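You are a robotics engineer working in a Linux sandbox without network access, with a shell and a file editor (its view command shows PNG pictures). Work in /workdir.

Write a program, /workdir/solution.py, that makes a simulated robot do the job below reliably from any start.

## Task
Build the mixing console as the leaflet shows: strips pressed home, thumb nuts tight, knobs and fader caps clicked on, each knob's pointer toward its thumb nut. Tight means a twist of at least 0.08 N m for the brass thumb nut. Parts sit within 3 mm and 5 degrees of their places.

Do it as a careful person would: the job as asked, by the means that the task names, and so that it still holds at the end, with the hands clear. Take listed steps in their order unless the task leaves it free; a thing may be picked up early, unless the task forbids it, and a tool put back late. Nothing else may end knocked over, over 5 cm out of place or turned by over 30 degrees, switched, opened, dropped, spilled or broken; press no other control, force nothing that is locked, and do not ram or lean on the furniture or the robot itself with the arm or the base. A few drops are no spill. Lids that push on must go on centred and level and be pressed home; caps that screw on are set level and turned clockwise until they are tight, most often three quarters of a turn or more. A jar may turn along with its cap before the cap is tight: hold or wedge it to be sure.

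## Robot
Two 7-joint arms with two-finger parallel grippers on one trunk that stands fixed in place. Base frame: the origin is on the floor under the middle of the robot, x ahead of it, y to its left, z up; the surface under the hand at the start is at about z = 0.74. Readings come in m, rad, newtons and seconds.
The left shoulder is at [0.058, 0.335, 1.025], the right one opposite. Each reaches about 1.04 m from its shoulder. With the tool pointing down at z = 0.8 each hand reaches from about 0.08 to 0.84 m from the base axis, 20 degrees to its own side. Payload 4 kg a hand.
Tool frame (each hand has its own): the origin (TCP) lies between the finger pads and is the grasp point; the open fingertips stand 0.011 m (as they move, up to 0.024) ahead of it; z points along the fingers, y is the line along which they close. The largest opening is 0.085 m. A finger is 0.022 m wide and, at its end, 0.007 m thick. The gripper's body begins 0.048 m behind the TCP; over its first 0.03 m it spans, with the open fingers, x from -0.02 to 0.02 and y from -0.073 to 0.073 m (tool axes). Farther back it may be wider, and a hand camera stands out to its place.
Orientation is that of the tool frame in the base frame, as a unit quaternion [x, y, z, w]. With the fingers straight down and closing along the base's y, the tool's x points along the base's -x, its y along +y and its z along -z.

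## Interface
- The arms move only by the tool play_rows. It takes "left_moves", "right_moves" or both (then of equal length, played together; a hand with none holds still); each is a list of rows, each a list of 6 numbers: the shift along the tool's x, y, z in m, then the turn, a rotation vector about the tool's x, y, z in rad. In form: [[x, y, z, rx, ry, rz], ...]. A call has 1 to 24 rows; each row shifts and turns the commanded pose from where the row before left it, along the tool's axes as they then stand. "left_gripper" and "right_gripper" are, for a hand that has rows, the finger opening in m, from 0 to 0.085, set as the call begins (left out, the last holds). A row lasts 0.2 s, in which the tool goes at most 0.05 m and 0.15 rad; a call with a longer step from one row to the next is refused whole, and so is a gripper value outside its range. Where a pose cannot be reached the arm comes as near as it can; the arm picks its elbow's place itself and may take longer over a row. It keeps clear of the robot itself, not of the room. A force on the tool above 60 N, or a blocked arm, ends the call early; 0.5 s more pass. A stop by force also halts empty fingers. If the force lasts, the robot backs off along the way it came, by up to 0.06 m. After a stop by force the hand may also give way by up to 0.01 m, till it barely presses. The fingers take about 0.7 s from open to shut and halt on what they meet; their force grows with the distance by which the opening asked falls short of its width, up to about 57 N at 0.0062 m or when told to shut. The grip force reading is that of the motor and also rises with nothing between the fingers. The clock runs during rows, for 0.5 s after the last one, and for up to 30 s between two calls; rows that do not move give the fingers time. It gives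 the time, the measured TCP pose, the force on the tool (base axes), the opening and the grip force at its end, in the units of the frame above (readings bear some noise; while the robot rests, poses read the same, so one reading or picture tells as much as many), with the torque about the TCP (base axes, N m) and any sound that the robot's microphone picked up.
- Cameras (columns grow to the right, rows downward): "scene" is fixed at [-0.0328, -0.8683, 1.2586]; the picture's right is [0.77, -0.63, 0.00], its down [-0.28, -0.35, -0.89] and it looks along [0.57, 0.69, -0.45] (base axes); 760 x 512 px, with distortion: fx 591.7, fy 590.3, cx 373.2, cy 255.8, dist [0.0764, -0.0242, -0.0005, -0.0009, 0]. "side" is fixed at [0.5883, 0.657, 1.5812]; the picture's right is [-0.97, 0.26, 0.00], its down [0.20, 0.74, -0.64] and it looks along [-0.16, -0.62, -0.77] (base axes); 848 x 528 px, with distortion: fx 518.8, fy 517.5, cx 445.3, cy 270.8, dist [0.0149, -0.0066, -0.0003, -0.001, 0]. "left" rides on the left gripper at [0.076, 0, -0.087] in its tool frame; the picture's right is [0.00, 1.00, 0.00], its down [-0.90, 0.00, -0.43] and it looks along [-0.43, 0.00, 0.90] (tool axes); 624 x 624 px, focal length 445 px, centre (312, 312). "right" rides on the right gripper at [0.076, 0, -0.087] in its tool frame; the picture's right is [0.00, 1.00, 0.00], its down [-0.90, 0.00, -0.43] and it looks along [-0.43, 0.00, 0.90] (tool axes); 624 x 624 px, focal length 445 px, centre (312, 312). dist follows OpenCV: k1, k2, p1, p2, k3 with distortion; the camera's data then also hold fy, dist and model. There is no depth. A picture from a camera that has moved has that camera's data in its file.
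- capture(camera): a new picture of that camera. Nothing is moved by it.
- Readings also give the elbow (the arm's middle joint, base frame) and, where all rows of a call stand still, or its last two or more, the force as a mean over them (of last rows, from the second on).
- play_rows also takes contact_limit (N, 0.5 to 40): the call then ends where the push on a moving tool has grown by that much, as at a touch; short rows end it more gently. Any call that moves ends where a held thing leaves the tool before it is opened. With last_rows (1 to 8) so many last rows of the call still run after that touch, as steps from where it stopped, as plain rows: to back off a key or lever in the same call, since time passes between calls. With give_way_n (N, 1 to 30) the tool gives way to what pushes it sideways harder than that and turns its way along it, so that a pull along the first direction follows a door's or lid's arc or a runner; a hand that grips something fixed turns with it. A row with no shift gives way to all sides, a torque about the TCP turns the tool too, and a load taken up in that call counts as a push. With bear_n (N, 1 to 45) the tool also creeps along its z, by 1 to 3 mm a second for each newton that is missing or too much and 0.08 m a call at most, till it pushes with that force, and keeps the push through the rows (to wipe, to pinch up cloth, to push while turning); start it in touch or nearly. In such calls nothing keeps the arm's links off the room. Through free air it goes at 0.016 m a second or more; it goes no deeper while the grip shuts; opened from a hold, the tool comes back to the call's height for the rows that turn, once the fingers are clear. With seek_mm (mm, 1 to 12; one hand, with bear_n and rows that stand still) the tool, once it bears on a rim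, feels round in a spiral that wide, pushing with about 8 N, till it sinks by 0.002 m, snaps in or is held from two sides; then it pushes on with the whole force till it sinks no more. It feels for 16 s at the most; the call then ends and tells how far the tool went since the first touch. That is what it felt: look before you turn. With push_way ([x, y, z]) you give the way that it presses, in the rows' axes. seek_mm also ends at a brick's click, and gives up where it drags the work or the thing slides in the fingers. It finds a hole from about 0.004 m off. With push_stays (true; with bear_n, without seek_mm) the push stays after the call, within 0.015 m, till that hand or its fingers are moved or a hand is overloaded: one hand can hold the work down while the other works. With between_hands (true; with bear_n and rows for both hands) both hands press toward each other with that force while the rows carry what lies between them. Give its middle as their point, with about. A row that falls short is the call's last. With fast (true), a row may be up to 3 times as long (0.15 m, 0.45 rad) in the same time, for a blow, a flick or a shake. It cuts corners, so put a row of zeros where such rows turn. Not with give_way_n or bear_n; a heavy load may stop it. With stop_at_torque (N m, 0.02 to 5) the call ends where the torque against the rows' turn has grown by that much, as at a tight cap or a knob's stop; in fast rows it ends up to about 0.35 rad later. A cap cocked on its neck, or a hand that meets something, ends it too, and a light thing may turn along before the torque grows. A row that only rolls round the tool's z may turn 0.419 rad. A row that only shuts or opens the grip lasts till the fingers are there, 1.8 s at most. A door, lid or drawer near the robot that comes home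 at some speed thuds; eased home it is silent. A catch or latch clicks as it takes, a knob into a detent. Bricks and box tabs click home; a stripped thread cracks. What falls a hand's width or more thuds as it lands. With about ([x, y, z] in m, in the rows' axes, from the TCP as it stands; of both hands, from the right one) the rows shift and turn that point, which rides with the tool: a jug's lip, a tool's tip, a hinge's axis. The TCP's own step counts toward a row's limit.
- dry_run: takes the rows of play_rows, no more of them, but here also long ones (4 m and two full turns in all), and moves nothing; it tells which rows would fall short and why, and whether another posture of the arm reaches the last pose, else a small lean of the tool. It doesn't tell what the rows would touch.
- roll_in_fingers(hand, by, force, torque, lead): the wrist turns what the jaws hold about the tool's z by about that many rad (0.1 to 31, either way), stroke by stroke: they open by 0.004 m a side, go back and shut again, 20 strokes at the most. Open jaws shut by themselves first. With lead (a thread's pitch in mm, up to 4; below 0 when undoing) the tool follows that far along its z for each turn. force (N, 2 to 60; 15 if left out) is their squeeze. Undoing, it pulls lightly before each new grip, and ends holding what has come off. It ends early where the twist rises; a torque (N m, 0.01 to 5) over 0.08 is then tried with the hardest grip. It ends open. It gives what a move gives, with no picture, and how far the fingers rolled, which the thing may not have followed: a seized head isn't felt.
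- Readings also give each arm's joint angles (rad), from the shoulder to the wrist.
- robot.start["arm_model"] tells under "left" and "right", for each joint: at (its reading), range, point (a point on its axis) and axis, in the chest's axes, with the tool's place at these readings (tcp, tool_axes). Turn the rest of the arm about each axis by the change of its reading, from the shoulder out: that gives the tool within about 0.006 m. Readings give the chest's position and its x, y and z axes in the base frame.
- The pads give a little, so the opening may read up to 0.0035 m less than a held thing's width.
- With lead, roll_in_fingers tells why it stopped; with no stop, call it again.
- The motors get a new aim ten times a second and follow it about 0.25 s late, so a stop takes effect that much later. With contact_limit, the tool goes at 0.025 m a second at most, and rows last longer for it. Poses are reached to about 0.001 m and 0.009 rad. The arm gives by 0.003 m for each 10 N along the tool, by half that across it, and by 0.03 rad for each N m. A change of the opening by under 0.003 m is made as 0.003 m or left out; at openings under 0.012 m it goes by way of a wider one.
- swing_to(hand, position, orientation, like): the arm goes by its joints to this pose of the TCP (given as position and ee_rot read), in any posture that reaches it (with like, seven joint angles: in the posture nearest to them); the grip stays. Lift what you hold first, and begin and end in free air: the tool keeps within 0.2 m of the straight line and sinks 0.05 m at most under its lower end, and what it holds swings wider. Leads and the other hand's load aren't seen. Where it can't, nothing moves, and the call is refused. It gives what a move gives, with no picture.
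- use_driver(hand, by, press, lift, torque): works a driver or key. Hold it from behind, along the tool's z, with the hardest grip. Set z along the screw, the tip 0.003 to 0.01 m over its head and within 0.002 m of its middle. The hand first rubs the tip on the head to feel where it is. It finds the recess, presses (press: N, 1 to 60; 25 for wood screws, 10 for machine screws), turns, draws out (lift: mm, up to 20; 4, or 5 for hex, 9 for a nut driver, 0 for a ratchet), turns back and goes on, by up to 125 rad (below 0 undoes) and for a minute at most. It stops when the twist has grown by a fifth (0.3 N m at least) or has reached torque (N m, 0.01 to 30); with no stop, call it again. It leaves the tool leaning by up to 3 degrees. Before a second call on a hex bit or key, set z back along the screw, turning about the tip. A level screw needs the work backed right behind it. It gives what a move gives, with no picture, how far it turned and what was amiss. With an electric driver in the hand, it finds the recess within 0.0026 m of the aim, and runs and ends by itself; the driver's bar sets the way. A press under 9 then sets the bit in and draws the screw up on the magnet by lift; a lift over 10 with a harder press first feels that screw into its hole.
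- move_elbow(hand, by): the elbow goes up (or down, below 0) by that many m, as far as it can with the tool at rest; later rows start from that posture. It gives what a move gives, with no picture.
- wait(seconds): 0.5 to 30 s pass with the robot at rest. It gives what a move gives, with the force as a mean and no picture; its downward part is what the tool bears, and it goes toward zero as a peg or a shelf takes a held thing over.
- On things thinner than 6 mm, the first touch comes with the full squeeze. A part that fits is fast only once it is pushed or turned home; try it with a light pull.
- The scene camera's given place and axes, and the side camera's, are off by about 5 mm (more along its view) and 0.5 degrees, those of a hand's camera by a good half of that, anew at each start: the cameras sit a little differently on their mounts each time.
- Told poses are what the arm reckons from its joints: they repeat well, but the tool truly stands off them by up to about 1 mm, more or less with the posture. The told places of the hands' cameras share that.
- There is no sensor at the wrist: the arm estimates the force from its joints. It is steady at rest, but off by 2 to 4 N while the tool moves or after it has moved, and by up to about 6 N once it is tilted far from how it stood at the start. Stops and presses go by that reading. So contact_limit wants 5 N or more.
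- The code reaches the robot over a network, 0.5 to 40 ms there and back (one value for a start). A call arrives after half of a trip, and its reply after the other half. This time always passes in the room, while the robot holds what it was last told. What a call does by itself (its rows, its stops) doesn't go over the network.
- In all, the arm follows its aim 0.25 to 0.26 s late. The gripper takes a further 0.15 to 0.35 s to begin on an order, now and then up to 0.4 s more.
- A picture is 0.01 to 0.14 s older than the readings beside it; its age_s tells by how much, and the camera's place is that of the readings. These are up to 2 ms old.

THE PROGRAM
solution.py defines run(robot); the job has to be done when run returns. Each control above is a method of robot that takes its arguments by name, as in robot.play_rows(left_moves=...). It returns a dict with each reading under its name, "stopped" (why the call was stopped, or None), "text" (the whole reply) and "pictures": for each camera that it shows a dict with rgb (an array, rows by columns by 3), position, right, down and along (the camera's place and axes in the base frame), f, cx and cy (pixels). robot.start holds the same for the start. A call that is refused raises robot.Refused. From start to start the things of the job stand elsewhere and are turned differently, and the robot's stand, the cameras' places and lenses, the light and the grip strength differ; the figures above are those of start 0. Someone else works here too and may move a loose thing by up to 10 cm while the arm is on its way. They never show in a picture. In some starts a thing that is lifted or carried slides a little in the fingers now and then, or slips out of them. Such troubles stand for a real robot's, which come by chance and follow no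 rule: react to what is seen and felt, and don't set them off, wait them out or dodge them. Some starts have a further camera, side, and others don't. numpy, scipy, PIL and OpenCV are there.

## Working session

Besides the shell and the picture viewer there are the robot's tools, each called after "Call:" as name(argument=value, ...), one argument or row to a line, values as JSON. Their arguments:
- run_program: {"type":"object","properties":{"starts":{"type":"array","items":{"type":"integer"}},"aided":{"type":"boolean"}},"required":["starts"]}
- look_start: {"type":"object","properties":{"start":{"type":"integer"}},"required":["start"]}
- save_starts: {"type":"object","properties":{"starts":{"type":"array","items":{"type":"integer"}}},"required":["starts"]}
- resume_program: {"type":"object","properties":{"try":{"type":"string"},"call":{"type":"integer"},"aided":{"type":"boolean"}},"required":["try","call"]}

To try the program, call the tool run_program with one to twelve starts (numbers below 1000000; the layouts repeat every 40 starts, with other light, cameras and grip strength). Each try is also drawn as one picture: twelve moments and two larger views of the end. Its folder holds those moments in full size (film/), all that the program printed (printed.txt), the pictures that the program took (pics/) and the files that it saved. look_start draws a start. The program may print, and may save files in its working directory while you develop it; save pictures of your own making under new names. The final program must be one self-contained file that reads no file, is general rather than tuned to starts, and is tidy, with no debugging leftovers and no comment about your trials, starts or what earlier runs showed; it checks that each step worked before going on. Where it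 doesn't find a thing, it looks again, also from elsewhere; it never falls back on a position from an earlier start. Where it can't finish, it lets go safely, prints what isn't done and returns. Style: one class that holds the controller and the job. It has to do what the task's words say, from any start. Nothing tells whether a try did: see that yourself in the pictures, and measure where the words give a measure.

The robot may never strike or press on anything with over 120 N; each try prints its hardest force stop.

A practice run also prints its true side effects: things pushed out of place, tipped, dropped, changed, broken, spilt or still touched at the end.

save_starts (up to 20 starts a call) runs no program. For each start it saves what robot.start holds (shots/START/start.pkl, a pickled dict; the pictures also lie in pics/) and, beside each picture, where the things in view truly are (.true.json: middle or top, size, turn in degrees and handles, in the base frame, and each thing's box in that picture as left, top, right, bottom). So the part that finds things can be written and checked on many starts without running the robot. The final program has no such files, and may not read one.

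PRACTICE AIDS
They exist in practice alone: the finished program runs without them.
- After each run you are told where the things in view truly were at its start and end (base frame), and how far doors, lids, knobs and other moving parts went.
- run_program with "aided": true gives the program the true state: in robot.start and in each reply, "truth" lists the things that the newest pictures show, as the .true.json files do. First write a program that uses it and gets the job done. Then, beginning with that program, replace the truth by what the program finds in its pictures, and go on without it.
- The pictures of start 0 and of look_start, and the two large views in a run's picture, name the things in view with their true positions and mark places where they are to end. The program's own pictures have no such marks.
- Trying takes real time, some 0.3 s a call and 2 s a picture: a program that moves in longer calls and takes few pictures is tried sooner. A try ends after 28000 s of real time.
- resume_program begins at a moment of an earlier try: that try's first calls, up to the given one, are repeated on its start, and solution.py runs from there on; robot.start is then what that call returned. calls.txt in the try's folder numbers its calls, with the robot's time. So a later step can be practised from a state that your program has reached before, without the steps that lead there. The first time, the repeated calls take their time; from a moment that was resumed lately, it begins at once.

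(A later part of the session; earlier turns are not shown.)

```bash
cd /workdir; cat src/d_plan.py
```

```text
# Planning

SHOULDERS = {"left": np.array([0.058, 0.335, 1.025]), "right": np.array([0.058, -0.335, 1.025])}
UPPER_ARM, FOREARM, HAND_LENGTH, FULL_STRETCH = 0.421, 0.314, 0.3095, 0.726
LEAST_LEAN = 0.2  # With the upper arm nearer to upright than this, the shoulder may swing round.
DOWN = np.diag([-1.0, 1.0, -1.0])
CAMERA = np.array([0.076, 0.0, -0.087])
HOVER, TRAVEL_Z = 0.07, TABLE_Z + 0.095
# How high over its seat a part is stopped when it misses its bay, stud, shaft or lever.
ENTRY = {"strip": 39.5 * MM, "nut": 10.7 * MM, "large knob": 10.4 * MM, "small knob": 10.4 * MM, "cap": 8.7 * MM}


def backed(frames, distance):
    """Tool poses drawn back along the fingers."""
    return frames @ pose(origin=(0, 0, -distance))


def posture(hand, frames):
    """The arm with its elbow up: where the wrist is, and how far it bends, twists and rolls."""
    x, y, z = np.moveaxis(frames[..., :3, :3], -1, 0)
    wrist = frames[..., :3, 3] - HAND_LENGTH * z
    stretch, out = np.linalg.norm(wrist - SHOULDERS[hand], axis=-1), unit(wrist - SHOULDERS[hand])
    side = unit(np.cross(UP, out))
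    dip = np.arccos(np.clip((stretch ** 2 + FOREARM ** 2 - UPPER_ARM ** 2) / (2 * stretch * FOREARM), -1, 1))[..., None]
    forearm = out * np.cos(dip) - np.cross(out, side) * np.sin(dip)
    hinge = unit(np.cross(forearm, z))
    upper = unit(wrist - FOREARM * forearm - SHOULDERS[hand])
    return SimpleNamespace(wrist=wrist, stretch=stretch, lean=np.arcsin((np.cross(UP, upper) * side).sum(-1)),
                           bend=np.arccos(np.clip((forearm * z).sum(-1), -1, 1)),
                           twist=np.arccos(np.clip((hinge * side).sum(-1), -1, 1)),
                           roll=np.arctan2(-(hinge * x).sum(-1), -(hinge * y).sum(-1)))


def strain(hand, frames):
    """How awkward tool poses are for an arm: near 0 when easy, infinite when out of its range."""
    arm = posture(hand, frames)
    able = ((arm.stretch < FULL_STRETCH) & (arm.stretch > 0.29) & (arm.wrist[..., 0] > 0.24) & (arm.bend > 0.3)
            & (arm.bend < 1.93) & (arm.lean > LEAST_LEAN) & (arm.twist < 1.7) & (np.abs(arm.roll) < 2.8))
    return np.where(able, ((arm.stretch - 0.51) / 0.21) ** 8 + (arm.roll / 2.8) ** 8 + 0.4 * arm.twist ** 2, np.inf)


def working_strain(hand, frames, height=HOVER):
    """The strain of coming to tool poses along the fingers, with the fingers level and pointing downward."""
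    sensible = (np.abs(frames[..., 2, 1]) < 0.12) & (frames[..., 2, 2] < -0.3)
    worst = np.maximum(strain(hand, frames), strain(hand, backed(frames, height)))
    return np.where(sensible, worst + 2 * (1 + frames[..., 2, 2]), np.inf)


def crowding(frame, opening, others):
    """How tight it is for an open hand to come to a pose along its fingers; infinite if it would touch."""
    points = np.vstack([apply(backed(frame, back), shape("hand", opening).surface) for back in (0, 0.025, HOVER)])
    room = distance_to(points, others, 0.012)
    return np.inf if min(room, points[:, 2].min() - TABLE_Z + MM) < 2 * MM else 3 * (1 - room / 0.012) ** 2


def blindness(frame, part, others):
    """The share of a part that other things hide from the camera of a hand that hovers over this pose."""
    eye, points = apply(backed(frame, HOVER), CAMERA), apply(part.frame, part.shape.corners * 0.7 + part.shape.centre * 0.3)
    return np.mean(cast(eye, unit(points - eye), others)[0] < np.linalg.norm(points - eye, axis=1) - 2 * MM)


@lru_cache(maxsize=None)
def grasps(kind):
    """The ways to hold a kind of part: the tool's pose in its frame, and whether it can be fitted so."""
    found = []

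    def add(closing, tilt, tips, width, play, final):
        """Fingers that lean by the tilt about their closing line, with their tips' place sideways and up."""
        closing = np.array([np.cos(closing), np.sin(closing), 0])
        along, toward = rotation(closing * tilt) @ -UP, np.cross(UP, closing) * np.sign(tilt)
        tip = (toward * tips[0] + [0, TAB_Y if kind == "strip" else 0, tips[1]]) * MM
        for y in (closing, -closing):
            frame = pose(np.c_[np.cross(y, along), y, along], tip - along * tip_reach(width * MM))
            found.append(SimpleNamespace(frame=frame, width=width * MM, opening=round((width + play) * MM, 3), final=final))

    if kind == "strip":
        for tilt in np.radians([0, -25, 25, -45, 45]):
            add(0, tilt, (6 * abs(np.sin(tilt)), 47 + 11 * abs(np.sin(tilt))), 6.7, 14, tilt == 0)
        for tilt in np.radians([-45, 45, -60, 60, -72, 72, -84, 84]):
            add(np.pi / 2, tilt, (5.5 * abs(np.sin(tilt)), 46 + 11 * abs(np.sin(tilt))), 24, 9, False)
        return found
    form = PARTS[kind]
    for closing in (0, 90) if kind == "cap" else range(0, 180, 15):
        width = 24 if kind == "cap" and closing else form.width
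        for tilt in np.radians([0, -22, 22, -45, 45]):
            tips = (9 * abs(np.sin(tilt)), 3.5 + 11 * abs(np.sin(tilt))) if tilt else (0, 5.5 if kind == "nut" else 4)
            add(np.radians(closing), tilt, tips, width, 12, tilt == 0 and (kind == "nut" or abs(closing - 90) > 55))
    return found


def fitting_options(kind, goal, others):
    """The hands and grasps with which a part can be brought into its seat, each with its cost."""
    options = []
    for grasp in grasps(kind):
        frame = goal @ grasp.frame
        costs = [(float(working_strain(hand, frame, ENTRY[kind])), hand) for hand in HANDS if grasp.final]
        if any(cost < np.inf for cost, _ in costs):
            tight = crowding(frame, round(grasp.width + 8 * MM, 3), others)
            options += [(cost + tight, hand, grasp) for cost, hand in costs if cost + tight < np.inf]
    return options


def picking_options(part, choices, others, effort, count):
    """The cheapest of some hands and grasps with which a part can be picked up where it lies."""
    ranked = [(cost + float(working_strain(hand, part.frame @ grasp.frame)) + effort(hand, part.frame @ grasp.frame),
               hand, grasp) for cost, hand, grasp in choices]
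    options = []
    for cost, hand, grasp in sorted(ranked, key=lambda option: option[0]):
        if cost == np.inf or len(options) >= count and cost > sorted(o[0] for o in options)[count - 1]:
            break
        frame = part.frame @ grasp.frame
        cost += crowding(frame, grasp.opening, others) + 4 * blindness(frame, part, others)
        if cost < np.inf:
            options.append((cost, hand, grasp))
    return sorted(options, key=lambda option: option[0])[:count]


def free_rests(part, lie, bench, others):
    """Poses in which a part may be set down on the bench, and a cost for the nearness of other things."""
    cell, corner = 5 * MM, bench.min(0) - 0.15
    free = np.zeros(tuple(((np.ptp(bench, axis=0) + 0.3) / cell).astype(int))[::-1], np.uint8)
    on_bench = cv2.fillConvexPoly(free.copy(), np.int32((bench - corner) / cell), 1)
    for other in others:
        cv2.fillConvexPoly(free, cv2.convexHull(np.int32((apply(other.frame, other.shape.corners)[:, :2] - corner) / cell)), 1)
    gaps = cv2.distanceTransform(1 - free, cv2.DIST_L2, 5) * cell * on_bench
    places = np.argwhere(gaps[::5, ::5] > 0.025)[:, ::-1] * 5 * cell + corner
    turned = [resting(part.kind, part.colour, yawed(yaw) @ lie, np.zeros(2)).frame for yaw in np.radians(range(0, 360, 20))]
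    rests = np.array(turned)[:, None].repeat(len(places), 1)
    rests[..., :2, 3] += places
    rests = rests.reshape(-1, 4, 4)
    spine = part.shape.centre + np.outer(np.linspace(-1, 1, 7), [0, part.shape.half[1], 0])
    cells = np.int32(((rests[:, None, :2, :3] @ spine[..., None])[..., 0] + rests[:, None, :2, 3] - corner) / cell)
    gap = gaps[cells[..., 1], cells[..., 0]].min(1) - part.shape.half[0]
    return rests[gap > 0.015], 2 * np.maximum(1 - gap[gap > 0.015] / 0.06, 0)


def plan_rest(part, picks, onward, lie, bench, others):
    """The best pick and place on the bench for a part, so that it can be taken on from there."""
    rests, costs = free_rests(part, lie, bench, others)
    if not picks or not onward or len(rests) == 0:
        return None
    onward_costs = np.array([cost + working_strain(hand, rests @ grasp.frame) for cost, hand, grasp in onward])
    costs = costs + onward_costs.min(0) + 2 * np.linalg.norm(rests[:, :2, 3] - part.frame[:2, 3], axis=1)
    totals = np.array([costs + cost + working_strain(hand, rests @ grasp.frame) + 0.15 * np.abs(
        posture(hand, rests @ grasp.frame).roll - posture(hand, part.frame @ grasp.frame).roll) for cost, hand, grasp in picks])
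    for pick, rest in zip(*np.unravel_index(np.argsort(totals, axis=None)[:1200:3], totals.shape)):
        (_, hand, grasp), (_, _, regrasp) = picks[pick], onward[onward_costs[:, rest].argmin()]
        if totals[pick, rest] < np.inf and all(crowding(rests[rest] @ g.frame, g.opening, others) < 1 for g in (grasp, regrasp)):
            return SimpleNamespace(hand=hand, grasp=grasp, rest=rests[rest])
    return None


def plan_part(part, goal, fixed, loose, bench, effort):
    """How to take a part: straight to its seat, or first to a better place or posture on the bench."""
    others = fixed + [other for other in loose if other is not part]
    fittings = fitting_options(part.kind, goal, fixed)
    choices = [(cost + 0.1 * abs(posture(hand, goal @ grasp.frame).roll - posture(hand, part.frame @ grasp.frame).roll),
                hand, grasp) for cost, hand, grasp in fittings if part.frame[2, 2] > 0.98]
    for _, hand, grasp in picking_options(part, choices, others, effort, 1):
        return SimpleNamespace(hand=hand, grasp=grasp, rest=None)
    choices = [(0, hand, grasp) for grasp in grasps(part.kind) for hand in HANDS]
    picks = picking_options(part, choices, others, effort, 8)
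    return plan_rest(part, picks, sorted(fittings, key=lambda option: option[0])[:8], np.eye(3), bench, others)


def tool_frame(numbers):
    """A tool pose from its place, its lean from upright about x and y, and its spin."""
    return pose(rotation([*numbers[3:5], 0]) @ yawed(numbers[5]) @ DOWN, numbers[:3])


def tool_numbers(frame):
    lean = unit(np.cross(-UP, frame[:3, 2])) * np.arccos(np.clip(-frame[2, 2], -1, 1))
    upright = rotation(-lean) @ frame[:3, :3] @ DOWN
    return np.r_[frame[:3, 3], lean[:2], np.arctan2(upright[1, 0], upright[0, 0])]


def aloft(hand, frame, load):
    """The nearest tool pose that is in reach and carries the load's points at the travelling height."""
    frame = shifted(frame, UP * max(0, TRAVEL_Z - apply(frame, load)[:, 2].min()))
    span = posture(hand, frame).wrist - SHOULDERS[hand]
    flat = np.linalg.norm(span[:2])
    near, far, past_elbow = np.sqrt(np.maximum(np.array([0.28, FULL_STRETCH + 2 * MM, FOREARM]) ** 2 - (
        span[2] - np.array([0, 0, UPPER_ARM * np.cos(LEAST_LEAN)])) ** 2, 0))
    allowed = np.clip(flat, max(near, UPPER_ARM * np.sin(LEAST_LEAN) + past_elbow), far)
    return shifted(frame, np.r_[span[:2] * (allowed / flat - 1), 0])


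def plan_route(hand, start, goal, roll, load, tall):
    """Tool poses that lead up, across and down, within the wrist's roll and clear of tall things."""
    first, last = tool_numbers(aloft(hand, start, load)), tool_numbers(aloft(hand, goal, load))
    spin, best = wrapped(last[5] - first[5]), (1.0, None)
    for detour, turn in product(([0, 0, 0], [-0.1, 0, 0], [-0.2, 0, 0.05], [-0.1, 0, 0.2]), (spin, spin - np.sign(spin) * 2 * np.pi)):
        last[5], aside = first[5] + turn, np.r_[detour, 0, 0, 0]
        keys, frames = [first, first + aside, last + aside, last], [tool_frame(first)]
        for a, b in zip(keys, keys[1:]):
            count = int(np.ceil(max(np.linalg.norm((b - a)[:3]) / 0.044, np.linalg.norm((b - a)[3:]) / 0.135)))
            frames += [aloft(hand, tool_frame(a + (b - a) * (i + 1) / count), load) for i in range(count)]
        arm = posture(hand, np.array([start, *frames]))
        rolls = np.unwrap(arm.roll) - arm.roll[0] + roll
        room = distance_to(np.vstack([apply(frame, load) for frame in frames]), tall, 0.015)
        fault = (max(0, np.abs(rolls).max() - 3) + max(0, arm.bend.max() - 2) + max(0, 0.15 - arm.bend.min())
                 + 10 * max(0, 0.2 - arm.wrist[:, 0].min()) + 70 * (0.015 - room))
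        best = min(best, (fault, frames + [goal]), key=lambda route: route[0])
        if fault < 1e-6:
            break
    return best[1]


def vantage(hand, point, distance, roll, others):
    """A tool pose that points at a place with this wrist roll, and leans no more than it has to."""
    out = unit((point - SHOULDERS[hand]) * [1, 1, 0])
    for lean in sorted(np.arange(-0.4, 0.95, 0.1), key=abs):
        axes = rotation(np.cross(out, UP) * lean) @ yawed(np.arctan2(out[1], out[0]) + np.pi - roll) @ DOWN
        frame = backed(pose(axes, point), distance)
        if strain(hand, frame) < 1 and distance_to(apply(frame, shape("hand", 0.085).surface), others) >= 0.03:
            return frame
    return None


def worst_stretch(console_frames):
    """For poses of the console: how far the nearer arm has to stretch for the farthest seat."""
    tools = np.array([backed(seat_of(kind, bay) @ grasps(kind)[0].frame, ENTRY[kind]) for kind in STEPS for bay in COLOURS])
    return np.min([posture(hand, console_frames[..., None, :, :] @ tools).stretch for hand in HANDS], axis=0).max(-1)


def plan_console(console, home, others):
    """A pose for the console, close to its home, in which the arms reach all its seats."""
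    shifts = [(x, y, 0) for x, y in product(np.arange(-0.045, 0.046, 0.005), repeat=2) if np.hypot(x, y) <= 0.0451]
    motions = list(product(shifts, np.radians(np.arange(-18, 19, 3))))
    frames = np.array([pose(yawed(turn) @ home[:3, :3], home[:3, 3] + shift) for shift, turn in motions])
    costs = 400 * np.maximum(worst_stretch(frames) - 0.708, 0) + [10 * np.hypot(*s[:2]) + 8 * abs(t) for s, t in motions]
    points = np.vstack([apply(other.frame, other.shape.surface[::2]) for other in others])
    best = np.argsort(costs)[:150]
    crowded = [200 * (0.012 - distance_to(points, [moved(console, frames[index])], 0.012)) for index in best]
    return frames[best[np.argmin(costs[best] + crowded)]]
```

```bash
cd /workdir; cat src/e_job.py
```

```text
# The job

# Left-hand poses (x, y, z, forward lean, spin) from which its camera covers its half of the bench.
SURVEY = ((0.60, 0.14, 1.12, 0.12, 0.0), (0.63, 0.35, 1.12, 0.12, 0.45), (0.44, 0.34, 1.15, -0.15, 0.6))
PRESS_LIMITS = {"strip": 55.0, "large knob": 27.0, "small knob": 27.0, "cap": 27.0}
PRESS_GIVE = 0.65 * MM
NUT_TORQUE = 0.16


def name_of(kind, bay):
    return f"thumb nut of the {COLOURS[bay]} strip" if kind == "nut" else f"{COLOURS[bay]} {kind}"


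class ConsoleBuilder:
    """Drives the two arms, one at a time, and keeps a map of where every thing is."""

    def __init__(self, robot):
        self.robot, self.state = robot, robot.start
        self.hand = None
        self.mounts, self.tones = {hand: np.eye(4) for hand in HANDS}, {}
        self.console = self.leaflet = self.bench = self.held = None
        self.loose, self.fitted = [], {}

    # Moving

    def call(self, control, **arguments):
        self.state = getattr(self.robot, control)(**arguments)
        return self.state

    def tool(self, hand=None):
        hand = hand or self.hand
        return pose(Rotation.from_quat(self.state[hand + "_ee_rot"]).as_matrix(), self.state[hand + "_position"])

    def roll(self, hand):
        return self.state[hand + "_joint angles"][6] * (1 if hand == "left" else -1)

    def opening(self):
        return round(max(self.state[self.hand + "_width"], 0), 3)

    def force(self):
        return np.array(self.state[self.hand + "_wrist_force"])

    def play(self, rows, opening=None, **options):
        """Plays rows on the working hand, in as many calls as they need; False if it was stopped."""
        if opening is not None:
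            options[self.hand + "_gripper"] = float(opening)
        for first in range(0, len(rows), 24):
            options[self.hand + "_moves"] = np.array(rows[first:first + 24], float).tolist()
            if self.call("play_rows", **options)["stopped"]:
                return False
        return True

    def glide(self, frames, opening=None, stride=0.048, **options):
        """Moves the tool straight from pose to pose; False if it was stopped."""
        rows, here = [], self.tool()
        for frame in frames:
            shift, turn = frame[:3, 3] - here[:3, 3], rotation_vector(here[:3, :3].T @ frame[:3, :3])
            count = int(max(np.linalg.norm(shift) / stride, np.linalg.norm(turn) / 0.148)) + 1
            rows += [np.r_[shift @ here[:3, :3] @ rotation(turn * i / count), turn] / count for i in range(count)]
            here = frame
        return self.play(rows, opening, **options)

    def nudge(self, shift):
        """Shifts the tool's aim, which a blocked tool turns into a push."""
        return self.play([np.r_[shift @ self.tool()[:3, :3], 0, 0, 0]])

    def settle(self, frame):
        """Brings the tool to a pose nearby as exactly as it will go."""
        for _ in range(3):
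            self.glide([frame])
            error = inverse(self.tool()) @ frame
            if np.linalg.norm(error[:2, 3]) < 0.3 * MM and np.linalg.norm(rotation_vector(error[:3, :3])) < 0.005:
                break

    def feel(self, frame, limit=6.0, stride=0.004):
        """Moves slowly to a pose; False if the tool met something on the way."""
        return self.glide([frame], stride=stride, contact_limit=limit)

    def grip(self, opening):
        self.play([np.zeros(6)], opening)

    def travel(self, goal, opening=None):
        """Takes the tool to a pose by a route over all things, and checks that it got there."""
        for _ in range(2):
            load = [shape("hand", max(self.opening(), opening or 0)).surface]
            load += [apply(self.held.frame, self.held.shape.surface)] if self.held else []
            tall = [self.leaflet] if self.leaflet else []
            route = plan_route(self.hand, self.tool(), goal, self.roll(self.hand), np.vstack(load), tall)
            if route is None:
                raise RuntimeError("there is no clear way for the hand")
            self.glide(route, opening)
            self.check_hold()
            error = inverse(self.tool()) @ goal
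            if np.linalg.norm(error[:3, 3]) < 5 * MM and np.linalg.norm(rotation_vector(error[:3, :3])) < 0.04:
                return
        raise RuntimeError("the hand did not get to where it was sent")

    def park(self):
        """Takes the working hand out to its own side."""
        place = np.array([0.47, np.sign(SHOULDERS[self.hand][1]) * 0.6, 0.98])
        self.travel(vantage(self.hand, place, 0, np.clip(self.roll(self.hand), -1.5, 1.5), []))

    def use(self, hand):
        if self.hand not in (None, hand):
            self.park()
        self.hand = hand

    def effort(self, hand, frame):
        """A cost for getting a hand to a pose."""
        return 0.8 * (hand != self.hand) + 0.1 * abs(posture(hand, frame).roll - self.roll(hand))

    # Looking

    def assembly(self):
        return [self.console] + [moved(part, self.console.frame @ part.frame) for part in self.fitted.values()]

    def fixed(self):
        return self.assembly() + ([self.leaflet] if self.leaflet else [])

    def picture(self):
        return self.robot.capture(camera=self.hand)["pictures"][self.hand], make_thing("hand", self.opening(), self.tool())

    def look(self):
        picture, hand = self.picture()
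        return make_view(picture, self.mounts[self.hand], self.tones[self.hand], hand)

    def look_at(self, point, distance, roll):
        """A view of a place by whichever hand has the easier way there, or None."""
        frames = {hand: vantage(hand, point, distance, roll, self.fixed()) for hand in ([self.hand] if self.held else HANDS)}
        hands = [hand for hand in frames if frames[hand] is not None]
        if not hands:
            return None
        self.use(min(hands, key=lambda hand: self.effort(hand, frames[hand]) + 8 * frames[hand][2, 2]))
        self.travel(frames[self.hand], None if self.held else 0.085)
        return self.look()

    def sweep(self, hand, poses):
        """Views of the bench from one hand; they also give the table's tone in its camera."""
        self.hand, side = hand, np.sign(SHOULDERS[hand][1])
        shots = [self.picture()]
        for x, y, z, lean, spin in poses:
            self.travel(tool_frame([x, side * y, z, 0, -lean, side * spin]), 0.085)
            shots.append(self.picture())
        self.tones[hand] = table_tone([picture for picture, _ in shots])
        return [make_view(picture, self.mounts[hand], self.tones[hand], fingers) for picture, fingers in shots]

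    def calibrate(self, hand, views):
        """Finds how the hand's camera really sits, from views of the console at three wrist rolls."""
        self.use(hand)
        views = list(views)
        for roll in np.array([2.1, 0, -2.1]) * np.sign(self.roll(hand)):
            frame = vantage(hand, middle(self.console) + 0.02 * UP, 0.17, roll, self.fixed())
            if frame is not None:
                self.travel(frame)
                views.append(self.look())
        fit = fit_edges(views, [self.console], [], [0.006, 0.006, 0, 0, 0, 0.02], (16, 9, 5, 3),
                        mount_slack=[0.005] * 3 + [0.01] * 3)
        if fit.share < 0.5:
            raise RuntimeError(f"the {hand} camera's views of the console do not agree")
        self.console, self.mounts[hand] = moved(self.console, fit.frame), self.mounts[hand] @ fit.mount
        return [moved(view, view.frame @ fit.mount) for view in views]

    def survey(self):
        """Finds the console and the leaflet, calibrates the cameras and maps the parts."""
        views = {"right": self.sweep("right", SURVEY), "left": self.sweep("left", SURVEY[::-1])}
        self.console = find_console(views["left"] + views["right"])
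        if self.console is None:
            raise RuntimeError("the console is not in sight")
        self.leaflet = find_leaflet(views["left"] + views["right"], [self.console])
        self.hand = "right"
        self.take_in(self.calibrate("left", views["left"]) + self.calibrate("right", views["right"]))
        self.search(lambda: len(self.loose) >= len(STEPS) * len(COLOURS), rolls=(0,))
        corners = np.vstack([apply(thing.frame, thing.shape.corners) for thing in [self.console, *self.loose]])
        self.bench = cv2.convexHull(corners[:, :2].astype(np.float32))[:, 0].astype(float)

    def take_in(self, views):
        """Brings the map up to date: forgets parts that are gone, and adds or corrects those in view."""
        for view in views:
            self.loose = [part for part in self.loose if not is_gone(view, part, self.fixed() + self.loose)]
        known = [part.colour for part in [*self.loose, *self.fitted.values(), self.held] if part and part.kind == "strip"]
        for colour in set(COLOURS) - set(known):
            strip = find_strip(views, colour, self.fixed() + [part for part in self.loose if part.kind == "strip"])
            self.loose += [strip] if strip else []
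        large = self.fixed() + [part for part in self.loose if part.kind == "strip"]
        for view in views:
            for blob in part_blobs(view, large):
                old = [part for part in self.loose if part.kind != "strip"
                       and np.linalg.norm((middle(part) - blob.place)[:2]) < 0.015]
                if all(part.doubt > 0.05 + range_doubt(view, blob.place) for part in old):
                    new = identify(view, blob.colour, blob.centre, large)
                    if new and all(new.doubt < part.doubt for part in old):
                        self.loose = [part for part in self.loose if not any(part is other for other in old)] + [new]

    def search(self, is_found, near=None, rolls=(0, 2.1, -2.1)):
        """Looks round a place, then over the whole bench from other sides, until something is found."""
        spots = [(x, y) for y, xs in zip((0.5, 0.17, -0.17, -0.5), [(0.35, 0.6, 0.85), (0.85, 0.6, 0.35)] * 2) for x in xs]
        looks = [(near[:2], roll) for roll in (2.1, -2.1, 0) if near is not None]
        for spot, roll in looks + [(spot, roll) for roll in rolls for spot in spots]:
            if is_found():
                break
            view = self.look_at(np.r_[spot, TABLE_Z], 0.26, roll)
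            if view is not None:
                self.take_in([view])

    def locate_console(self, view):
        """Measures the console's pose anew; False if the view does not show it where it was."""
        others = self.loose + ([moved(self.held, view.hand.frame @ self.held.frame)] if self.held else [])
        fit = fit_edges([view], self.assembly(), others, [0.003, 0.003, 0.001, 0, 0, 0.01], (12, 6, 3))
        if fit.count < 80 or fit.share < 0.5:
            return False
        self.console = moved(self.console, fit.frame)
        return True

    def recover_console(self):
        """Finds the console again after it has moved."""
        for roll in (2.1, 0, -2.1):
            view = self.look_at(middle(self.console), 0.3, roll)
            found = view and find_console([view])
            if found:
                self.console = moved(found, shifted(found.frame, UP * (TABLE_Z - found.frame[2, 3])))
                if self.locate_console(view):
                    return self.take_in([view])
        raise RuntimeError("the console is not where it was")

    def examine(self, part):
        """Measures a loose part from where the hand is; None if it is not there as the map had it."""
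        view = self.look()
        others = self.fixed() + [other for other in self.loose if other is not part]
        if part.kind == "strip":
            fit = fit_edges([view], [part], others, [0.006, 0.006, 0.001, 0.005, 0.005, 0.08], (16, 9, 5, 3))
            seen = moved(part, fit.frame) if fit.share > 0.45 and fit.count > 60 else None
        else:
            seen = examine_part(view, part, others)
        self.loose = [other for other in self.loose if other is not part] + ([seen] if seen else [])
        self.take_in([view])
        return seen if seen and (seen.kind, seen.colour) == (part.kind, part.colour) else None

    # Handling

    def check_hold(self):
        if self.held and abs(self.opening() - self.held.width) > 3 * MM:
            kind, self.held = self.held.kind, None
            raise RuntimeError(f"the {kind} has slipped out of the fingers")

    def pick(self, part, plan):
        """Picks a part up; False if it lies otherwise than planned, so that a new plan is needed."""
        self.use(plan.hand)
        expected = part.frame @ plan.grasp.frame
        self.travel(backed(expected, HOVER), plan.grasp.opening)
        seen = self.examine(part)
        if seen is None:
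            return False
        frame = seen.frame @ plan.grasp.frame
        change = inverse(expected) @ frame
        if np.linalg.norm(change[:3, 3]) > 0.012 or np.linalg.norm(rotation_vector(change[:3, :3])) > 0.25:
            return False
        self.glide([backed(frame, HOVER), backed(frame, 0.045)])
        self.settle(backed(frame, 0.022))
        if not self.feel(frame) and np.linalg.norm(self.tool()[:3, 3] - frame[:3, 3]) > 2.5 * MM:
            raise RuntimeError(f"the fingers met something on the way to the {part.kind}")
        self.grip(0)
        if abs(self.opening() - plan.grasp.width) > 2.5 * MM:
            self.grip(plan.grasp.opening)
            raise RuntimeError(f"the fingers did not close on the {part.kind}")
        self.loose = [other for other in self.loose if other is not seen]
        self.held = moved(seen, shifted(inverse(plan.grasp.frame), (inverse(self.tool()) @ frame)[:3, 3] * [1, 0, 1]))
        self.held.width, self.held.play = self.opening(), plan.grasp.opening - plan.grasp.width
        self.glide([shifted(self.tool(), 0.02 * UP)])
        return True

    def let_go(self, play):
        """Opens the fingers a little and draws the hand back along them."""
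        self.grip(self.held.width + play)
        self.held = None
        self.glide([backed(self.tool(), 0.045)])

    def set_down(self, rest):
        """Puts the held part on the bench."""
        self.travel(shifted(rest, 0.03 * UP) @ inverse(self.held.frame))
        self.measure_held(self.look())
        self.glide([shifted(rest, 0.008 * UP) @ inverse(self.held.frame)])
        self.feel(shifted(rest, -0.004 * UP) @ inverse(self.held.frame), 5.0, 0.002)
        self.check_hold()
        self.loose.append(moved(self.held, rest))
        self.let_go(self.held.play)

    def measure_held(self, view):
        """Measures how the part sits in the fingers."""
        tool, others = view.hand.frame, self.fixed() + self.loose
        part = moved(self.held, tool @ self.held.frame)
        self.held = moved(self.held, inverse(tool) @ pose_in_hand(view, part, others))

    def aim(self, bay):
        """From one picture of both: the tool pose that puts the held part into its seat."""
        view, kind = self.look(), self.held.kind
        if not self.locate_console(view):
            return None
        self.measure_held(view)
        seat = self.console.frame @ seat_of(kind, bay)
        if "knob" in kind or kind == "cap":
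            strip = moved(self.fitted["strip", bay], self.console.frame @ self.fitted["strip", bay].frame)
            others = [self.console, moved(self.held, view.hand.frame @ self.held.frame),
                      *(moved(p, self.console.frame @ p.frame) for key, p in self.fitted.items() if key != ("strip", bay))]
            fit = fit_edges([view], [strip], others, [0.3 * MM, 0.3 * MM, 0, 0, 0, 0.002], (3,))
            seat = fit.frame @ inverse(strip.frame) @ seat
        if kind == "nut":
            axes = view.hand.frame[:3, :3] @ self.held.frame[:3, :3]
            seat = pose(yawed(np.arctan2(axes[1, 0], axes[0, 0])), seat[:3, 3])
        return seat @ inverse(self.held.frame)

    def height_over(self, frame):
        return self.tool()[2, 3] - frame[2, 3]

    def insert(self, bay):
        """Lowers the held part into its bay or onto its stud, shaft or lever; gives the tool's pose at the seat."""
        kind, entry = self.held.kind, ENTRY[self.held.kind]
        seat = self.console.frame @ seat_of(kind, bay)
        goal = seat @ inverse(self.held.frame)
        self.travel(aloft(self.hand, goal, apply(self.held.frame, self.held.shape.corners)))
        self.feel(shifted(goal, (entry + 0.006) * UP), stride=0.006)
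        misses = 0
        for _ in range(24):
            self.check_hold()
            goal = self.aim(bay)
            if goal is None:
                raise RuntimeError("the console is not where it was")
            error = np.linalg.norm((goal - self.tool())[:2, 3]) + 0.06 * np.linalg.norm((goal - self.tool())[:2, 0])
            if misses:
                self.glide([shifted(self.tool(), 0.003 * UP)])
            reach, angle = 0.55 * MM * np.sqrt(max(misses - 1, 0)), 2.4 * misses
            goal = shifted(goal, reach * np.array([np.cos(angle), np.sin(angle), 0]))
            self.settle(shifted(goal, (entry + 0.003) * UP))
            if error > 0.003:
                continue
            self.feel(shifted(goal, -0.001 * UP), 8.0, 0.004)
            height = self.height_over(goal)
            if height < entry - 2.4 * MM:
                return goal
            misses += 1
            self.held = moved(self.held, shifted(self.held.frame, (height - entry) * UP))
        raise RuntimeError(f"the {kind} does not go on")

    def heard(self, sound):
        return any(line.startswith("heard") and sound in line for line in self.state["text"].splitlines())

    def press(self, limit):
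        """Pushes straight down, harder step by step, until something snaps home; then eases off."""
        rest, start, aim = self.force(), self.tool()[:3, 3], np.zeros(3)
        snapped = self.heard("snap")
        while not snapped and self.force()[2] - rest[2] < limit and aim[2] > -0.012 - 1.3 * limit * PRESS_GIVE:
            step = np.r_[(self.force() - rest)[:2] * 0.3 * MM, -3 * MM]
            aim += step
            pushed = self.nudge(step)
            snapped = self.heard("snap")
            if not pushed:
                return snapped
        load = max(self.force()[2] - rest[2], 1e-3)
        stored = aim - (self.tool()[:3, 3] - start)
        if load > 3:
            self.nudge(-stored * (1 - 3 / load))
        return snapped

    def screw(self):
        """Turns the held nut down its stud until it is tight."""
        rolled = 0.0
        for _ in range(4):
            reply = self.call("roll_in_fingers", hand=self.hand, by=31.0, force=20.0, torque=NUT_TORQUE, lead=1.0)
            if "twist" in reply["text"]:
                return True
            if "hold nothing" in reply["text"]:
                break
        return False

    def fit(self, bay):
        """Fits the held part and checks it."""
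        part = self.held
        self.insert(bay)
        if part.kind == "nut":
            home = self.screw()
        else:
            home = self.press(PRESS_LIMITS[part.kind])
        self.let_go(0.008)
        if not home:
            raise RuntimeError(f"the {part.kind} did not go home")
        self.fitted[part.kind, bay] = moved(part, seat_of(part.kind, bay))
        self.look()

    def candidates(self, kind, bay):
        parts = [part for part in self.loose if part.kind == kind and part.colour in (bay, None)]
        return sorted(parts, key=lambda part: np.linalg.norm(middle(part) - self.tool()[:3, 3]))

    def bring(self, kind, bay):
        """Fetches a part, by way of other places on the bench if need be, and fits it."""
        last_seen = None
        for _ in range(8):
            self.search(lambda: self.candidates(kind, bay), last_seen)
            if not self.candidates(kind, bay):
                raise RuntimeError("it is not in sight")
            part = self.candidates(kind, bay)[0]
            last_seen = middle(part)
            plan = plan_part(part, self.console.frame @ seat_of(kind, bay), self.fixed(), self.loose, self.bench, self.effort)
            if plan is None:
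                raise RuntimeError("the hands cannot get at it")
            if self.pick(part, plan):
                if plan.rest is None:
                    return self.fit(bay)
                self.set_down(plan.rest)
        raise RuntimeError("it could not be picked up")

    def back_off(self):
        """After a failure: gets the hand free and empty."""
        if self.held:
            self.let_go(0.008)
        self.glide([backed(self.tool(), 0.05)])

    def draw_console_near(self):
        """Slides the console a little by a wall between its bays, if the arms would not reach all its seats."""
        home = self.console.frame
        for _ in range(3):
            if worst_stretch(self.console.frame) < FULL_STRETCH - 4 * MM:
                return
            goal = plan_console(self.console, home, self.loose)
            walls = [pose(yawed(flip) @ DOWN, (x * MM, y * MM, 0.062))
                     for x, y, flip in product((-69, -27, 15), (-40, -5, 30), (np.pi / 2, -np.pi / 2))]
            _, hand, wall = min(((max(working_strain(hand, frame @ wall) for frame in (self.console.frame, goal))
                                  + 30 * np.linalg.norm(wall[:2, 3]), hand, wall) for hand in HANDS for wall in walls),
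                                key=lambda option: option[0])
            self.use(hand)
            self.travel(backed(self.console.frame @ wall, HOVER), 0.022)
            if not self.locate_console(self.look()):
                self.recover_console()
                continue
            self.settle(backed(self.console.frame @ wall, 0.02))
            if self.feel(self.console.frame @ wall):
                self.grip(0)
                self.glide([goal @ wall], stride=0.004)
                self.console = moved(self.console, self.tool() @ inverse(wall))
                self.grip(0.022)
            self.glide([backed(self.tool(), 0.05)])
            self.recover_console()

    def build(self):
        """Does the leaflet's steps in their order and says what is left undone."""
        self.survey()
        self.draw_console_near()
        for kind, bay in product(STEPS, COLOURS):
            for _ in range(3):
                try:
                    self.bring(kind, bay)
                    break
                except (RuntimeError, self.robot.Refused) as trouble:
                    print(f"{name_of(kind, bay)}: {trouble}")
                    self.back_off()
        self.park()
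        undone = [name_of(*key) for key in product(STEPS, COLOURS) if key not in self.fitted]
        print("Not done: " + ", ".join(undone) if undone else "The console is built.")


def run(robot):
    ConsoleBuilder(robot).build()
```

```bash
cd /workdir; cat dev/build.py dev/wrap.py dev/vt.py dev/sh.py dev/t11.py dev/t12.py dev/x1.py; ls runs
```

```text
import sys,glob,os
src=''.join(open(f).read() for f in sorted(glob.glob('/workdir/src/?_*.py')))
if len(sys.argv)>1:
    src+=open('/workdir/dev/wrap.py').read()
    if len(sys.argv)>2: src+='SAVED=%r\n'%open(sys.argv[2],'rb').read()+'def restore(d):\n    vars(d).update(unpack(pickle.loads(SAVED)))\n'
    src+=open(sys.argv[1]).read() if os.path.exists(sys.argv[1]) else 'def MAIN(d):\n    '+sys.argv[1].replace('\\n','\n    ')+'\n'
compile(src,'solution.py','exec')
open('/workdir/solution.py','w').write(src); print(len(src.splitlines()),'lines')


import pickle, time, traceback, sys
np.set_printoptions(suppress=True, linewidth=220, precision=1)
LOG = open("log.txt", "w")
def log(*a):
    print(*a, file=LOG); LOG.flush()
def yaw_of(f): return np.degrees(np.arctan2(-f[0, 1], f[1, 1]))
def brief(f): return "[%.1f %.1f %.1f|%.1f t%.1f]" % (*(f[:3, 3] * 1000), yaw_of(f), np.degrees(np.arccos(min(1, abs(f[2, 2])))))
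def pack(t):
    if isinstance(t, SimpleNamespace): return {k: v for k, v in vars(t).items() if k != "shape"} | {"_thing": 1}
    if isinstance(t, list): return [pack(x) for x in t]
    if isinstance(t, dict): return {k: pack(v) for k, v in t.items()}
    return t
def unpack(t):
    if isinstance(t, dict) and "_thing" in t: return SimpleNamespace(**{k: v for k, v in t.items() if k != "_thing"}, shape=shape(t["kind"], t["colour"]))
    if isinstance(t, list): return [unpack(x) for x in t]
    if isinstance(t, dict): return {k: unpack(v) for k, v in t.items()}
    return t
_fit_edges = fit_edges
def fit_edges(views, group, others, slack, *a, **k):
    r = _fit_edges(views, group, others, slack, *a, **k)
    log("      fit", group[0].kind, r.shift * 1000, r.count, "%.2f" % r.share)
    return r
class Dev(ConsoleBuilder):
    calls = 0; pics = 0; t0 = time.time()
    def snapshot(self): return pack({k: v for k, v in vars(self).items() if k not in ("robot", "state")})
    def call(self, control, **a):
        r = super().call(control, **a); self.calls += 1; h = self.hand
        extra = [l[:110] for l in r["text"].split("\n") if l and not l.startswith(("left", "right", "chest", "time_s", "truth"))]
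        log("   c%d t%.0f %s n%d %s" % (self.calls, r["time_s"], h[0], len(a.get(h + "_moves", [])), "L" if "contact_limit" in a else ""), brief(self.tool()), "w%.1f" % (r[h + "_width"] * 1000), self.force(), "q%.1f,%.1f,%.1f r%.2f/%.2f" % (*r[h + "_joint angles"][:3], self.roll(h), posture(h, self.tool()).roll), extra or "")
        return r
    def picture(self):
        o = self.robot.capture(camera=self.hand); p = o["pictures"][self.hand]; self.calls += 1; self.pics += 1
        hand = make_thing("hand", self.opening(), self.tool())
        pickle.dump(dict(pic={k: v for k, v in p.items() if k != "rgb"}, png=cv2.imencode(".png", p["rgb"])[1], tool=self.tool(), opening=self.opening(), state=self.snapshot(), truth=o.get("truth"), by=sys._getframe(2).f_code.co_name), open("v%03d.pkl" % self.pics, "wb"))
        log("   c%d PIC v%03d" % (self.calls, self.pics), sys._getframe(2).f_code.co_name)
        return p, hand
    def bring(self, kind, bay):
        log("== bring", kind, COLOURS[bay], "call", self.calls, "real %.0f" % (time.time() - self.t0))
        pickle.dump(self.snapshot(), open("s%04d.pkl" % self.calls, "wb"))
        try: return super().bring(kind, bay)
        except Exception as e:
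            log("!! ", repr(e)); raise
    def pick(self, part, plan):
        log(" pick", part.kind, brief(part.frame), plan.hand, "tool", brief(part.frame @ plan.grasp.frame), "rest", None if plan.rest is None else brief(plan.rest))
        r = super().pick(part, plan)
        if not r: log(" REPLAN")
        return r
    def aim(self, bay):
        g = super().aim(bay)
        log("  aim", None if g is None else (brief(g), "held", brief(self.held.frame)))
        return g
    def survey(self):
        super().survey()
        log("survey", brief(self.console.frame), self.leaflet and brief(self.leaflet.frame), len(self.loose), {h: (m[:3, 3] * 1000, rotation_vector(m[:3, :3]) * 1000) for h, m in self.mounts.items()})
        pickle.dump(self.snapshot(), open("map.pkl", "wb"))
        print("survey", len(self.loose), "t", self.state["time_s"], "real %.0f" % (time.time() - self.t0))
def run(robot):
    d = Dev(robot)
    try:
        MAIN(d)
    except Exception:
        log(traceback.format_exc()); print(traceback.format_exc()[-700:])
    print("t", d.state["time_s"], "real %.0f" % (time.time() - d.t0), "calls", d.calls)
import sys,pickle,glob,json,time
exec(''.join(open(f'/workdir/src/{n}.py').read() for n in ('a_shapes','b_vision','c_find','d_plan')))
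np.set_printoptions(suppress=True,linewidth=200,precision=3)
def load(f): return pickle.load(open(f,'rb'))
def view_of(pic,tone,mount=np.eye(4),hand=None):
    if 'tcp' in pic:
        p,R=pic['tcp']; h=hand or ('left' if np.allclose(pic['reading']['left_position'],p) else 'right'); w=pic['reading'][h+'_width']
    else: p,R,w=pic['_tcp']
    return make_view(pic,mount,tone,make_thing('hand',round(max(w,0),3),pose(R,p)))
def overlay(view,things,others=(),scale=2,reach=3,crop=None):
    im=cv2.resize(view.rgb.astype(np.uint8)[:,:,::-1],None,fx=scale,fy=scale,interpolation=cv2.INTER_CUBIC)
    for t in things:
        e=find_edges(view,[t],[o for o in list(things)+list(others) if o is not t],reach)
        for p,f,g in zip(project(view,e.points),e.found,e.good):
            q=tuple(int(v) for v in np.round(((p+0.5)*scale-0.5)*16)); 
            ok=g and np.linalg.norm(p-f)<1.2
            cv2.circle(im,q,14,(0,255,0) if ok else (255,0,255),-1,cv2.LINE_AA,4)
    return im
def survey_pics(s):
    st=load(f'/workdir/shots/{s}/start.pkl'); out={}
    for h in HANDS:
        p=dict(st['pictures'][h]); p['_tcp']=(np.array(st[h+'_position']),Rotation.from_quat(st[h+'_ee_rot']).as_matrix(),0.085)
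        out[h]=[p]+[load(f'/workdir/runs/008_start{s}/s{k}{h[0]}.pkl') for k in range(3)]
    return out
def truth(s):
    return json.load(open(f'/workdir/shots/{s}/pics/000_scene.true.json'))['things']
PAL=np.array([[200,180,130],[255,0,0],[255,255,0],[0,200,0],[0,0,255],[170,170,200],[120,50,20],[40,40,40]],np.uint8)
def unpack(t):
    if isinstance(t, dict) and "_thing" in t: return SimpleNamespace(**{k: v for k, v in t.items() if k != "_thing"}, shape=shape(t["kind"], t["colour"]))
    if isinstance(t, list): return [unpack(x) for x in t]
    if isinstance(t, dict): return {k: unpack(v) for k, v in t.items()}
    return t
def yaw_of(f): return np.degrees(np.arctan2(-f[0, 1], f[1, 1]))
def brief(f): return "[%.1f %.1f %.1f|%.1f t%.1f]" % (*(f[:3, 3] * 1000), yaw_of(f), np.degrees(np.arccos(min(1, abs(f[2, 2])))))
def replay(run,n):
    d=load(f'/workdir/runs/{run}/v{n:03d}.pkl'); S=SimpleNamespace(**unpack(d['state'])); pic=dict(d['pic'],rgb=cv2.imdecode(d['png'],1))
    S.assembly=[S.console]+[moved(p,S.console.frame@p.frame) for p in S.fitted.values()]
    S.fixed=S.assembly+([S.leaflet] if S.leaflet else []); S.truth=d['truth']; S.by=d['by']
    return make_view(pic,S.mounts[S.hand],S.tones[S.hand],make_thing('hand',d['opening'],d['tool'])),S
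import sys,pickle,cv2,numpy as np
# usage: sh.py out cols scale run:n run:n ...
out,cols,scale=sys.argv[1],int(sys.argv[2]),float(sys.argv[3]); ims=[]
for a in sys.argv[4:]:
    r,n=a.split(':'); r=r if 'start' in r else r.replace('_','_start')
    for k in n.split(','):
        d=pickle.load(open(f'/workdir/runs/{r}/v{int(k):03d}.pkl','rb')); im=cv2.imdecode(d['png'],1)[:,:,::-1].copy()
        im=cv2.resize(im,None,fx=scale,fy=scale,interpolation=cv2.INTER_AREA); cv2.putText(im,f'{r} v{k} {d["by"]}',(4,14),0,0.45,(255,0,255),1); ims.append(im)
while len(ims)%cols: ims.append(ims[0]*0)
cv2.imwrite(out,np.vstack([np.hstack(ims[i:i+cols]) for i in range(0,len(ims),cols)]))
exec(open('/workdir/dev/vt.py').read())
for run in sys.argv[1:]:
    S=SimpleNamespace(**unpack(load(run+'/map.pkl'))); s=int(run.split('start')[1])%40; T=truth(s)
    errs=[np.linalg.norm((middle(p)-min(T,key=lambda t:np.linalg.norm(middle(p)-t['centre']))['centre'])[:2])*1000 for p in S.loose]
    print(run,len(S.loose),'err',np.round(sorted(errs)[:15],0).astype(int).tolist(),'stretch %.3f'%worst_stretch(S.console.frame))
    if worst_stretch(S.console.frame)>FULL_STRETCH-0.004:
        g=plan_console(S.console,S.console.frame,S.loose); print('   drag',brief(S.console.frame),brief(g),'%.3f'%worst_stretch(g)); S.console=moved(S.console,g)
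    fitted=[]; out=[]; t0=time.time()
    for kind,bay in product(STEPS,COLOURS):
        c=[p for p in S.loose if p.kind==kind and p.colour in(bay,None)]
        if not c: out.append('MISSING'+kind); continue
        part=c[0]; goal=S.console.frame@seat_of(kind,bay); txt=''
        for k in range(4):
            plan=plan_part(part,goal,[S.console,S.leaflet]+fitted,S.loose,S.bench,lambda h,f:0)
            if plan is None: txt+='FAIL:%s:%s'%(kind,brief(part.frame)); break
            tilt=np.degrees(np.arccos(-(part.frame@plan.grasp.frame)[2,2]))
            txt+=plan.hand[0]+('%d'%round(tilt) if tilt>2 else '')
            if plan.rest is None: break
            txt+='>'; S.loose=[p for p in S.loose if p is not part]; part=moved(part,plan.rest); S.loose.append(part)
        S.loose=[p for p in S.loose if p is not part]; fitted.append(moved(part,goal)); out.append(txt)
    print('   ',' '.join(out),'%.1fs'%(time.time()-t0))
# multi-view inspection of dropped parts
import sys,re; sys.path.insert(0,'/workdir/dev')
from vt import *
ALL=list(PARTS)
for s in map(int,sys.argv[1:]):
    L=open(f'/workdir/runs/016_start{s}/log.txt').read()
    for blk in L.split('SPOT')[1:]:
        spot=np.array([float(x) for x in re.findall(r'-?\d+\.?\d*',blk.split('\n')[0])])/1000
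        R=[replay(f'016_start{s}',int(n)) for n in re.findall(r'PIC v(\d+)',blk)]; V=[r[0] for r in R]; S=R[0][1]
        t=min(S.truth,key=lambda t:np.linalg.norm(t['centre']-spot))
        c=YELLOW if 'nut' in t['name'] else [k for k,n in COLOURS.items() if n in t['name']][0]
        kinds=[k for k in ALL if k!='nut' or c==YELLOW]
        t0=time.time(); ctr=triangulate(V,c,spot+[0.01,0.01,0],S.fixed)
        level = TABLE_Z if ctr[2] < TABLE_Z + 0.02 else ctr[2] - 9 * MM
        G=part_guesses(V,c,kinds,ctr,level,S.fixed)
        print(s,t['name'],t['yaw'],t['tilt'],'tri',((ctr-spot)*1000).round(1),'%.1fs'%(time.time()-t0),'mid',((middle(G[0])-spot)*1000).round(1))
        print('     ',' | '.join('%s z%s %.3f'%(g.kind,g.frame[:3,2].round(1)+0,g.doubt) for g in G[:4]))
def MAIN(d):
    d.survey()
    for c in COLOURS:
        try: d.bring("strip", c)
        except RuntimeError as e: log(e); d.back_off()
    # cap shift experiment
    for _ in range(4):
        part = d.candidates("cap", RED)[0]
        seat = d.console.frame @ seat_of("cap", RED)
        plan = plan_part(part, seat, d.fixed(), d.loose, d.bench, d.effort)
        if d.pick(part, plan):
            if plan.rest is None: break
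            d.set_down(plan.rest)
    def m(tag):
        v = d.look(); f = inverse(v.hand.frame) @ pose_in_hand(v, moved(d.held, v.hand.frame @ d.held.frame), d.fixed() + d.loose)
        log("HELD", tag, brief(f)); print(tag, brief(f))
    m("lifted")
    goal = seat @ inverse(d.held.frame)
    d.glide([shifted(d.tool(), 0.08 * UP)]); m("high")
    d.travel(shifted(goal, 0.06 * UP)); m("over 60")
    for h in (0.03, 0.02, 0.015):
        d.glide([shifted(goal, h * UP)]); m("over %.3f" % h)
    d.glide([shifted(goal, 0.05 * UP)]); m("up again")
    d.grip(0.03); d.held = None
    # drops
    rng = np.random.default_rng(int(d.console.frame[0, 3] * 1e4))
    todo = [p for p in d.loose]
    rng.shuffle(todo)
    n = 0
    for part in todo:
        part = min(d.loose, key=lambda p: np.linalg.norm(middle(p) - middle(part)))
        picks = picking_options(part, [(0, h, g) for g in grasps(part.kind) if g.final for h in HANDS], d.fixed() + [o for o in d.loose if o is not part], d.effort, 1)
        if not picks: continue
        try:
            if not d.pick(part, SimpleNamespace(hand=picks[0][1], grasp=picks[0][2], rest=None)): continue
            n += 1
            side = np.sign(SHOULDERS[d.hand][1])
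            if n % 3 == 0:
                spot = apply(d.console.frame, np.array([rng.uniform(-0.1, 0.1), rng.uniform(-0.08, 0.08), 0.1]))
                d.travel(vantage(d.hand, spot + 0.028 * UP, 0, 0, []))
            else:
                spot = np.array([rng.uniform(0.4, 0.6), side * rng.uniform(0.3, 0.5), 0.74 + rng.uniform(0.1, 0.14)])
                d.travel(vantage(d.hand, spot + 0.03 * UP, 0, 0, []))
                d.glide([d.tool() @ pose(rotation([0, -rng.uniform(0.5, 1.2), 0]))])
            d.grip(0.05); d.held = None
            log("DROP", part.kind, part.colour, spot)
            d.glide([backed(d.tool(), 0.05)])
        except RuntimeError as e:
            log("!!", e); d.back_off()
        if n >= 11: break
    log("DATASET")
    for x, y in [(0.4, 0.45), (0.65, 0.45), (0.45, 0.15), (0.45, -0.15), (0.4, -0.45), (0.65, -0.45)]:
        d.look_at(np.array([x, y, TABLE_Z]), 0.26, 0)
    for roll in (0, 2.1, -2.1):
        d.look_at(middle(d.console) + 0.03 * UP, 0.15, roll)
    truth = d.robot.capture(camera="scene").get("truth")
    spots = [np.array(t["centre"]) for t in truth if t["tilt"] > 20 and "strip" not in t["name"] and t["centre"][2] > 0.73]
    for spot in sorted(spots, key=lambda s: s[1]):
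        log("SPOT", spot * 1000)
        for roll in (2.1, 0, -2.1):
            try: d.look_at(spot, 0.1, roll)
            except RuntimeError as e: log(e)
002_start1
004_start0
005_start0
006_start0
007_start0
008_start0
008_start1
008_start10
008_start11
008_start2
008_start3
008_start4
008_start5
008_start6
008_start7
008_start8
008_start9
009_start0
010_start0
011_start0
012_start0
013_start0
013_start23
013_start7
013_start8
014_start0
014_start23
014_start7
014_start8
015_start0
016_start1
016_start2
016_start3
016_start4
```

```bash
cd /workdir; cat dev/t5.py dev/t7.py; ls runs/014_start0 | head -30; ls runs/014_start0 | wc -l; tail -5 runs/014_start*/printed.txt | cut -c1-300
```

```text
exec(open('/workdir/dev/vt.py').read())
ims=[]
for s in map(int,sys.argv[1:]):
    P=survey_pics(s); V=[]; T={t['name']:t for t in truth(s)}
    for h in HANDS:
        tone=table_tone(P[h]); V+=[view_of(p,tone) for p in P[h]]
    t0=time.time(); con=find_console(V); t=T['console frame']
    yaw=lambda th:np.degrees(np.arctan2(-th.frame[0,1],th.frame[1,1]))
    print(s,'console',np.round((middle(con)-t['centre'])*1000,1),round(yaw(con)-t['yaw'],1),'%.1fs'%(time.time()-t0),end=' ')
    t0=time.time(); lf=find_leaflet(V,[con]); print('leaflet',None if lf is None else (lf.frame[:3,3],round(yaw(lf),1)),'%.1fs'%(time.time()-t0))
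    known=[con]+([lf] if lf else []); t0=time.time()
    for c,n in COLOURS.items():
        st=find_strip(V,c,known); t=T[n+' channel strip']
        print('    ',n,None if st is None else (np.round((middle(st)-t['centre'])*1000).tolist(),int((yaw(st)-t['yaw']+180)%360-180),round(st.frame[2,0]),t['tilt']),end='')
        if st: known.append(st)
    print(' %.1fs'%(time.time()-t0))
    pickle.dump([(k.kind,k.colour,k.frame) for k in known],open(f'dev/known{s}.pkl','wb'))
exec(open('/workdir/dev/vt.py').read())
for s in map(int,sys.argv[1:]):
    P=survey_pics(s); V=[]; T=truth(s)
    for h in HANDS:
        tone=table_tone(P[h]); V+=[view_of(p,tone) for p in P[h]]
    K=[make_thing(*k) for k in load(f'dev/known{s}.pkl')]
    t0=time.time(); B=[b for v in V for b in part_blobs(v,K)]
    groups=[]
    for b in B:
        for g in groups:
            if g[0].colour==b.colour and np.linalg.norm(g[0].place-b.place)<0.016: g.append(b); break
        else: groups.append([b])
    print('start',s,len(B),len(groups)); got=[]; worst=0; Y=[]
    for g in groups:
        G=[part_guesses(b.view,b.colour,b.centre,K) for b in g]
        sc={k:np.mean([x[k][0] for x in G]) for k in G[0]}; k=min(sc,key=sc.get)
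        t=min(T,key=lambda t:np.linalg.norm(t['centre']-g[0].place)); name=t['name'] if np.linalg.norm(t['centre']-g[0].place)<0.015 else '-'
        yaws=[int((np.degrees(np.arctan2(x[k][1].frame[1,0],x[k][1].frame[0,0]))-(t['yaw'] if name!='-' else 0)+180)%360-180) for x in G]
        v=np.sort(list(sc.values())); got.append((k,g[0].colour))
        wrong=[min(x,key=lambda k:x[k][0])!=k for x in G]
        if 'knob' in name: Y+=yaws
        if v[0]>0.2 or v[1]-v[0]<0.05 or (name!='-' and not all(w in name for w in k.split())) or any(wrong) or ('knob' in name and max(map(abs,yaws))>15):
            print('  ',COLOURS[g[0].colour][:3],g[0].place[:2].round(2),k,'|',name,'|',np.round(list(sc.values()),2),yaws,sum(wrong))
    print('  %.1fs'%(time.time()-t0),len(set(got)),'yaw err med',np.median(np.abs(Y)))
calls.txt
film
film.png
log.txt
map.pkl
pics
printed.txt
s0028.pkl
s0070.pkl
s0100.pkl
s0147.pkl
s0174.pkl
s0196.pkl
s0235.pkl
s0276.pkl
s0328.pkl
s0384.pkl
s0430.pkl
s0458.pkl
s0474.pkl
s0477.pkl
s0480.pkl
s0519.pkl
s0522.pkl
s0525.pkl
s0528.pkl
s0531.pkl
s0534.pkl
s0537.pkl
s0552.pkl
204tail: option used in invalid context -- 5
```

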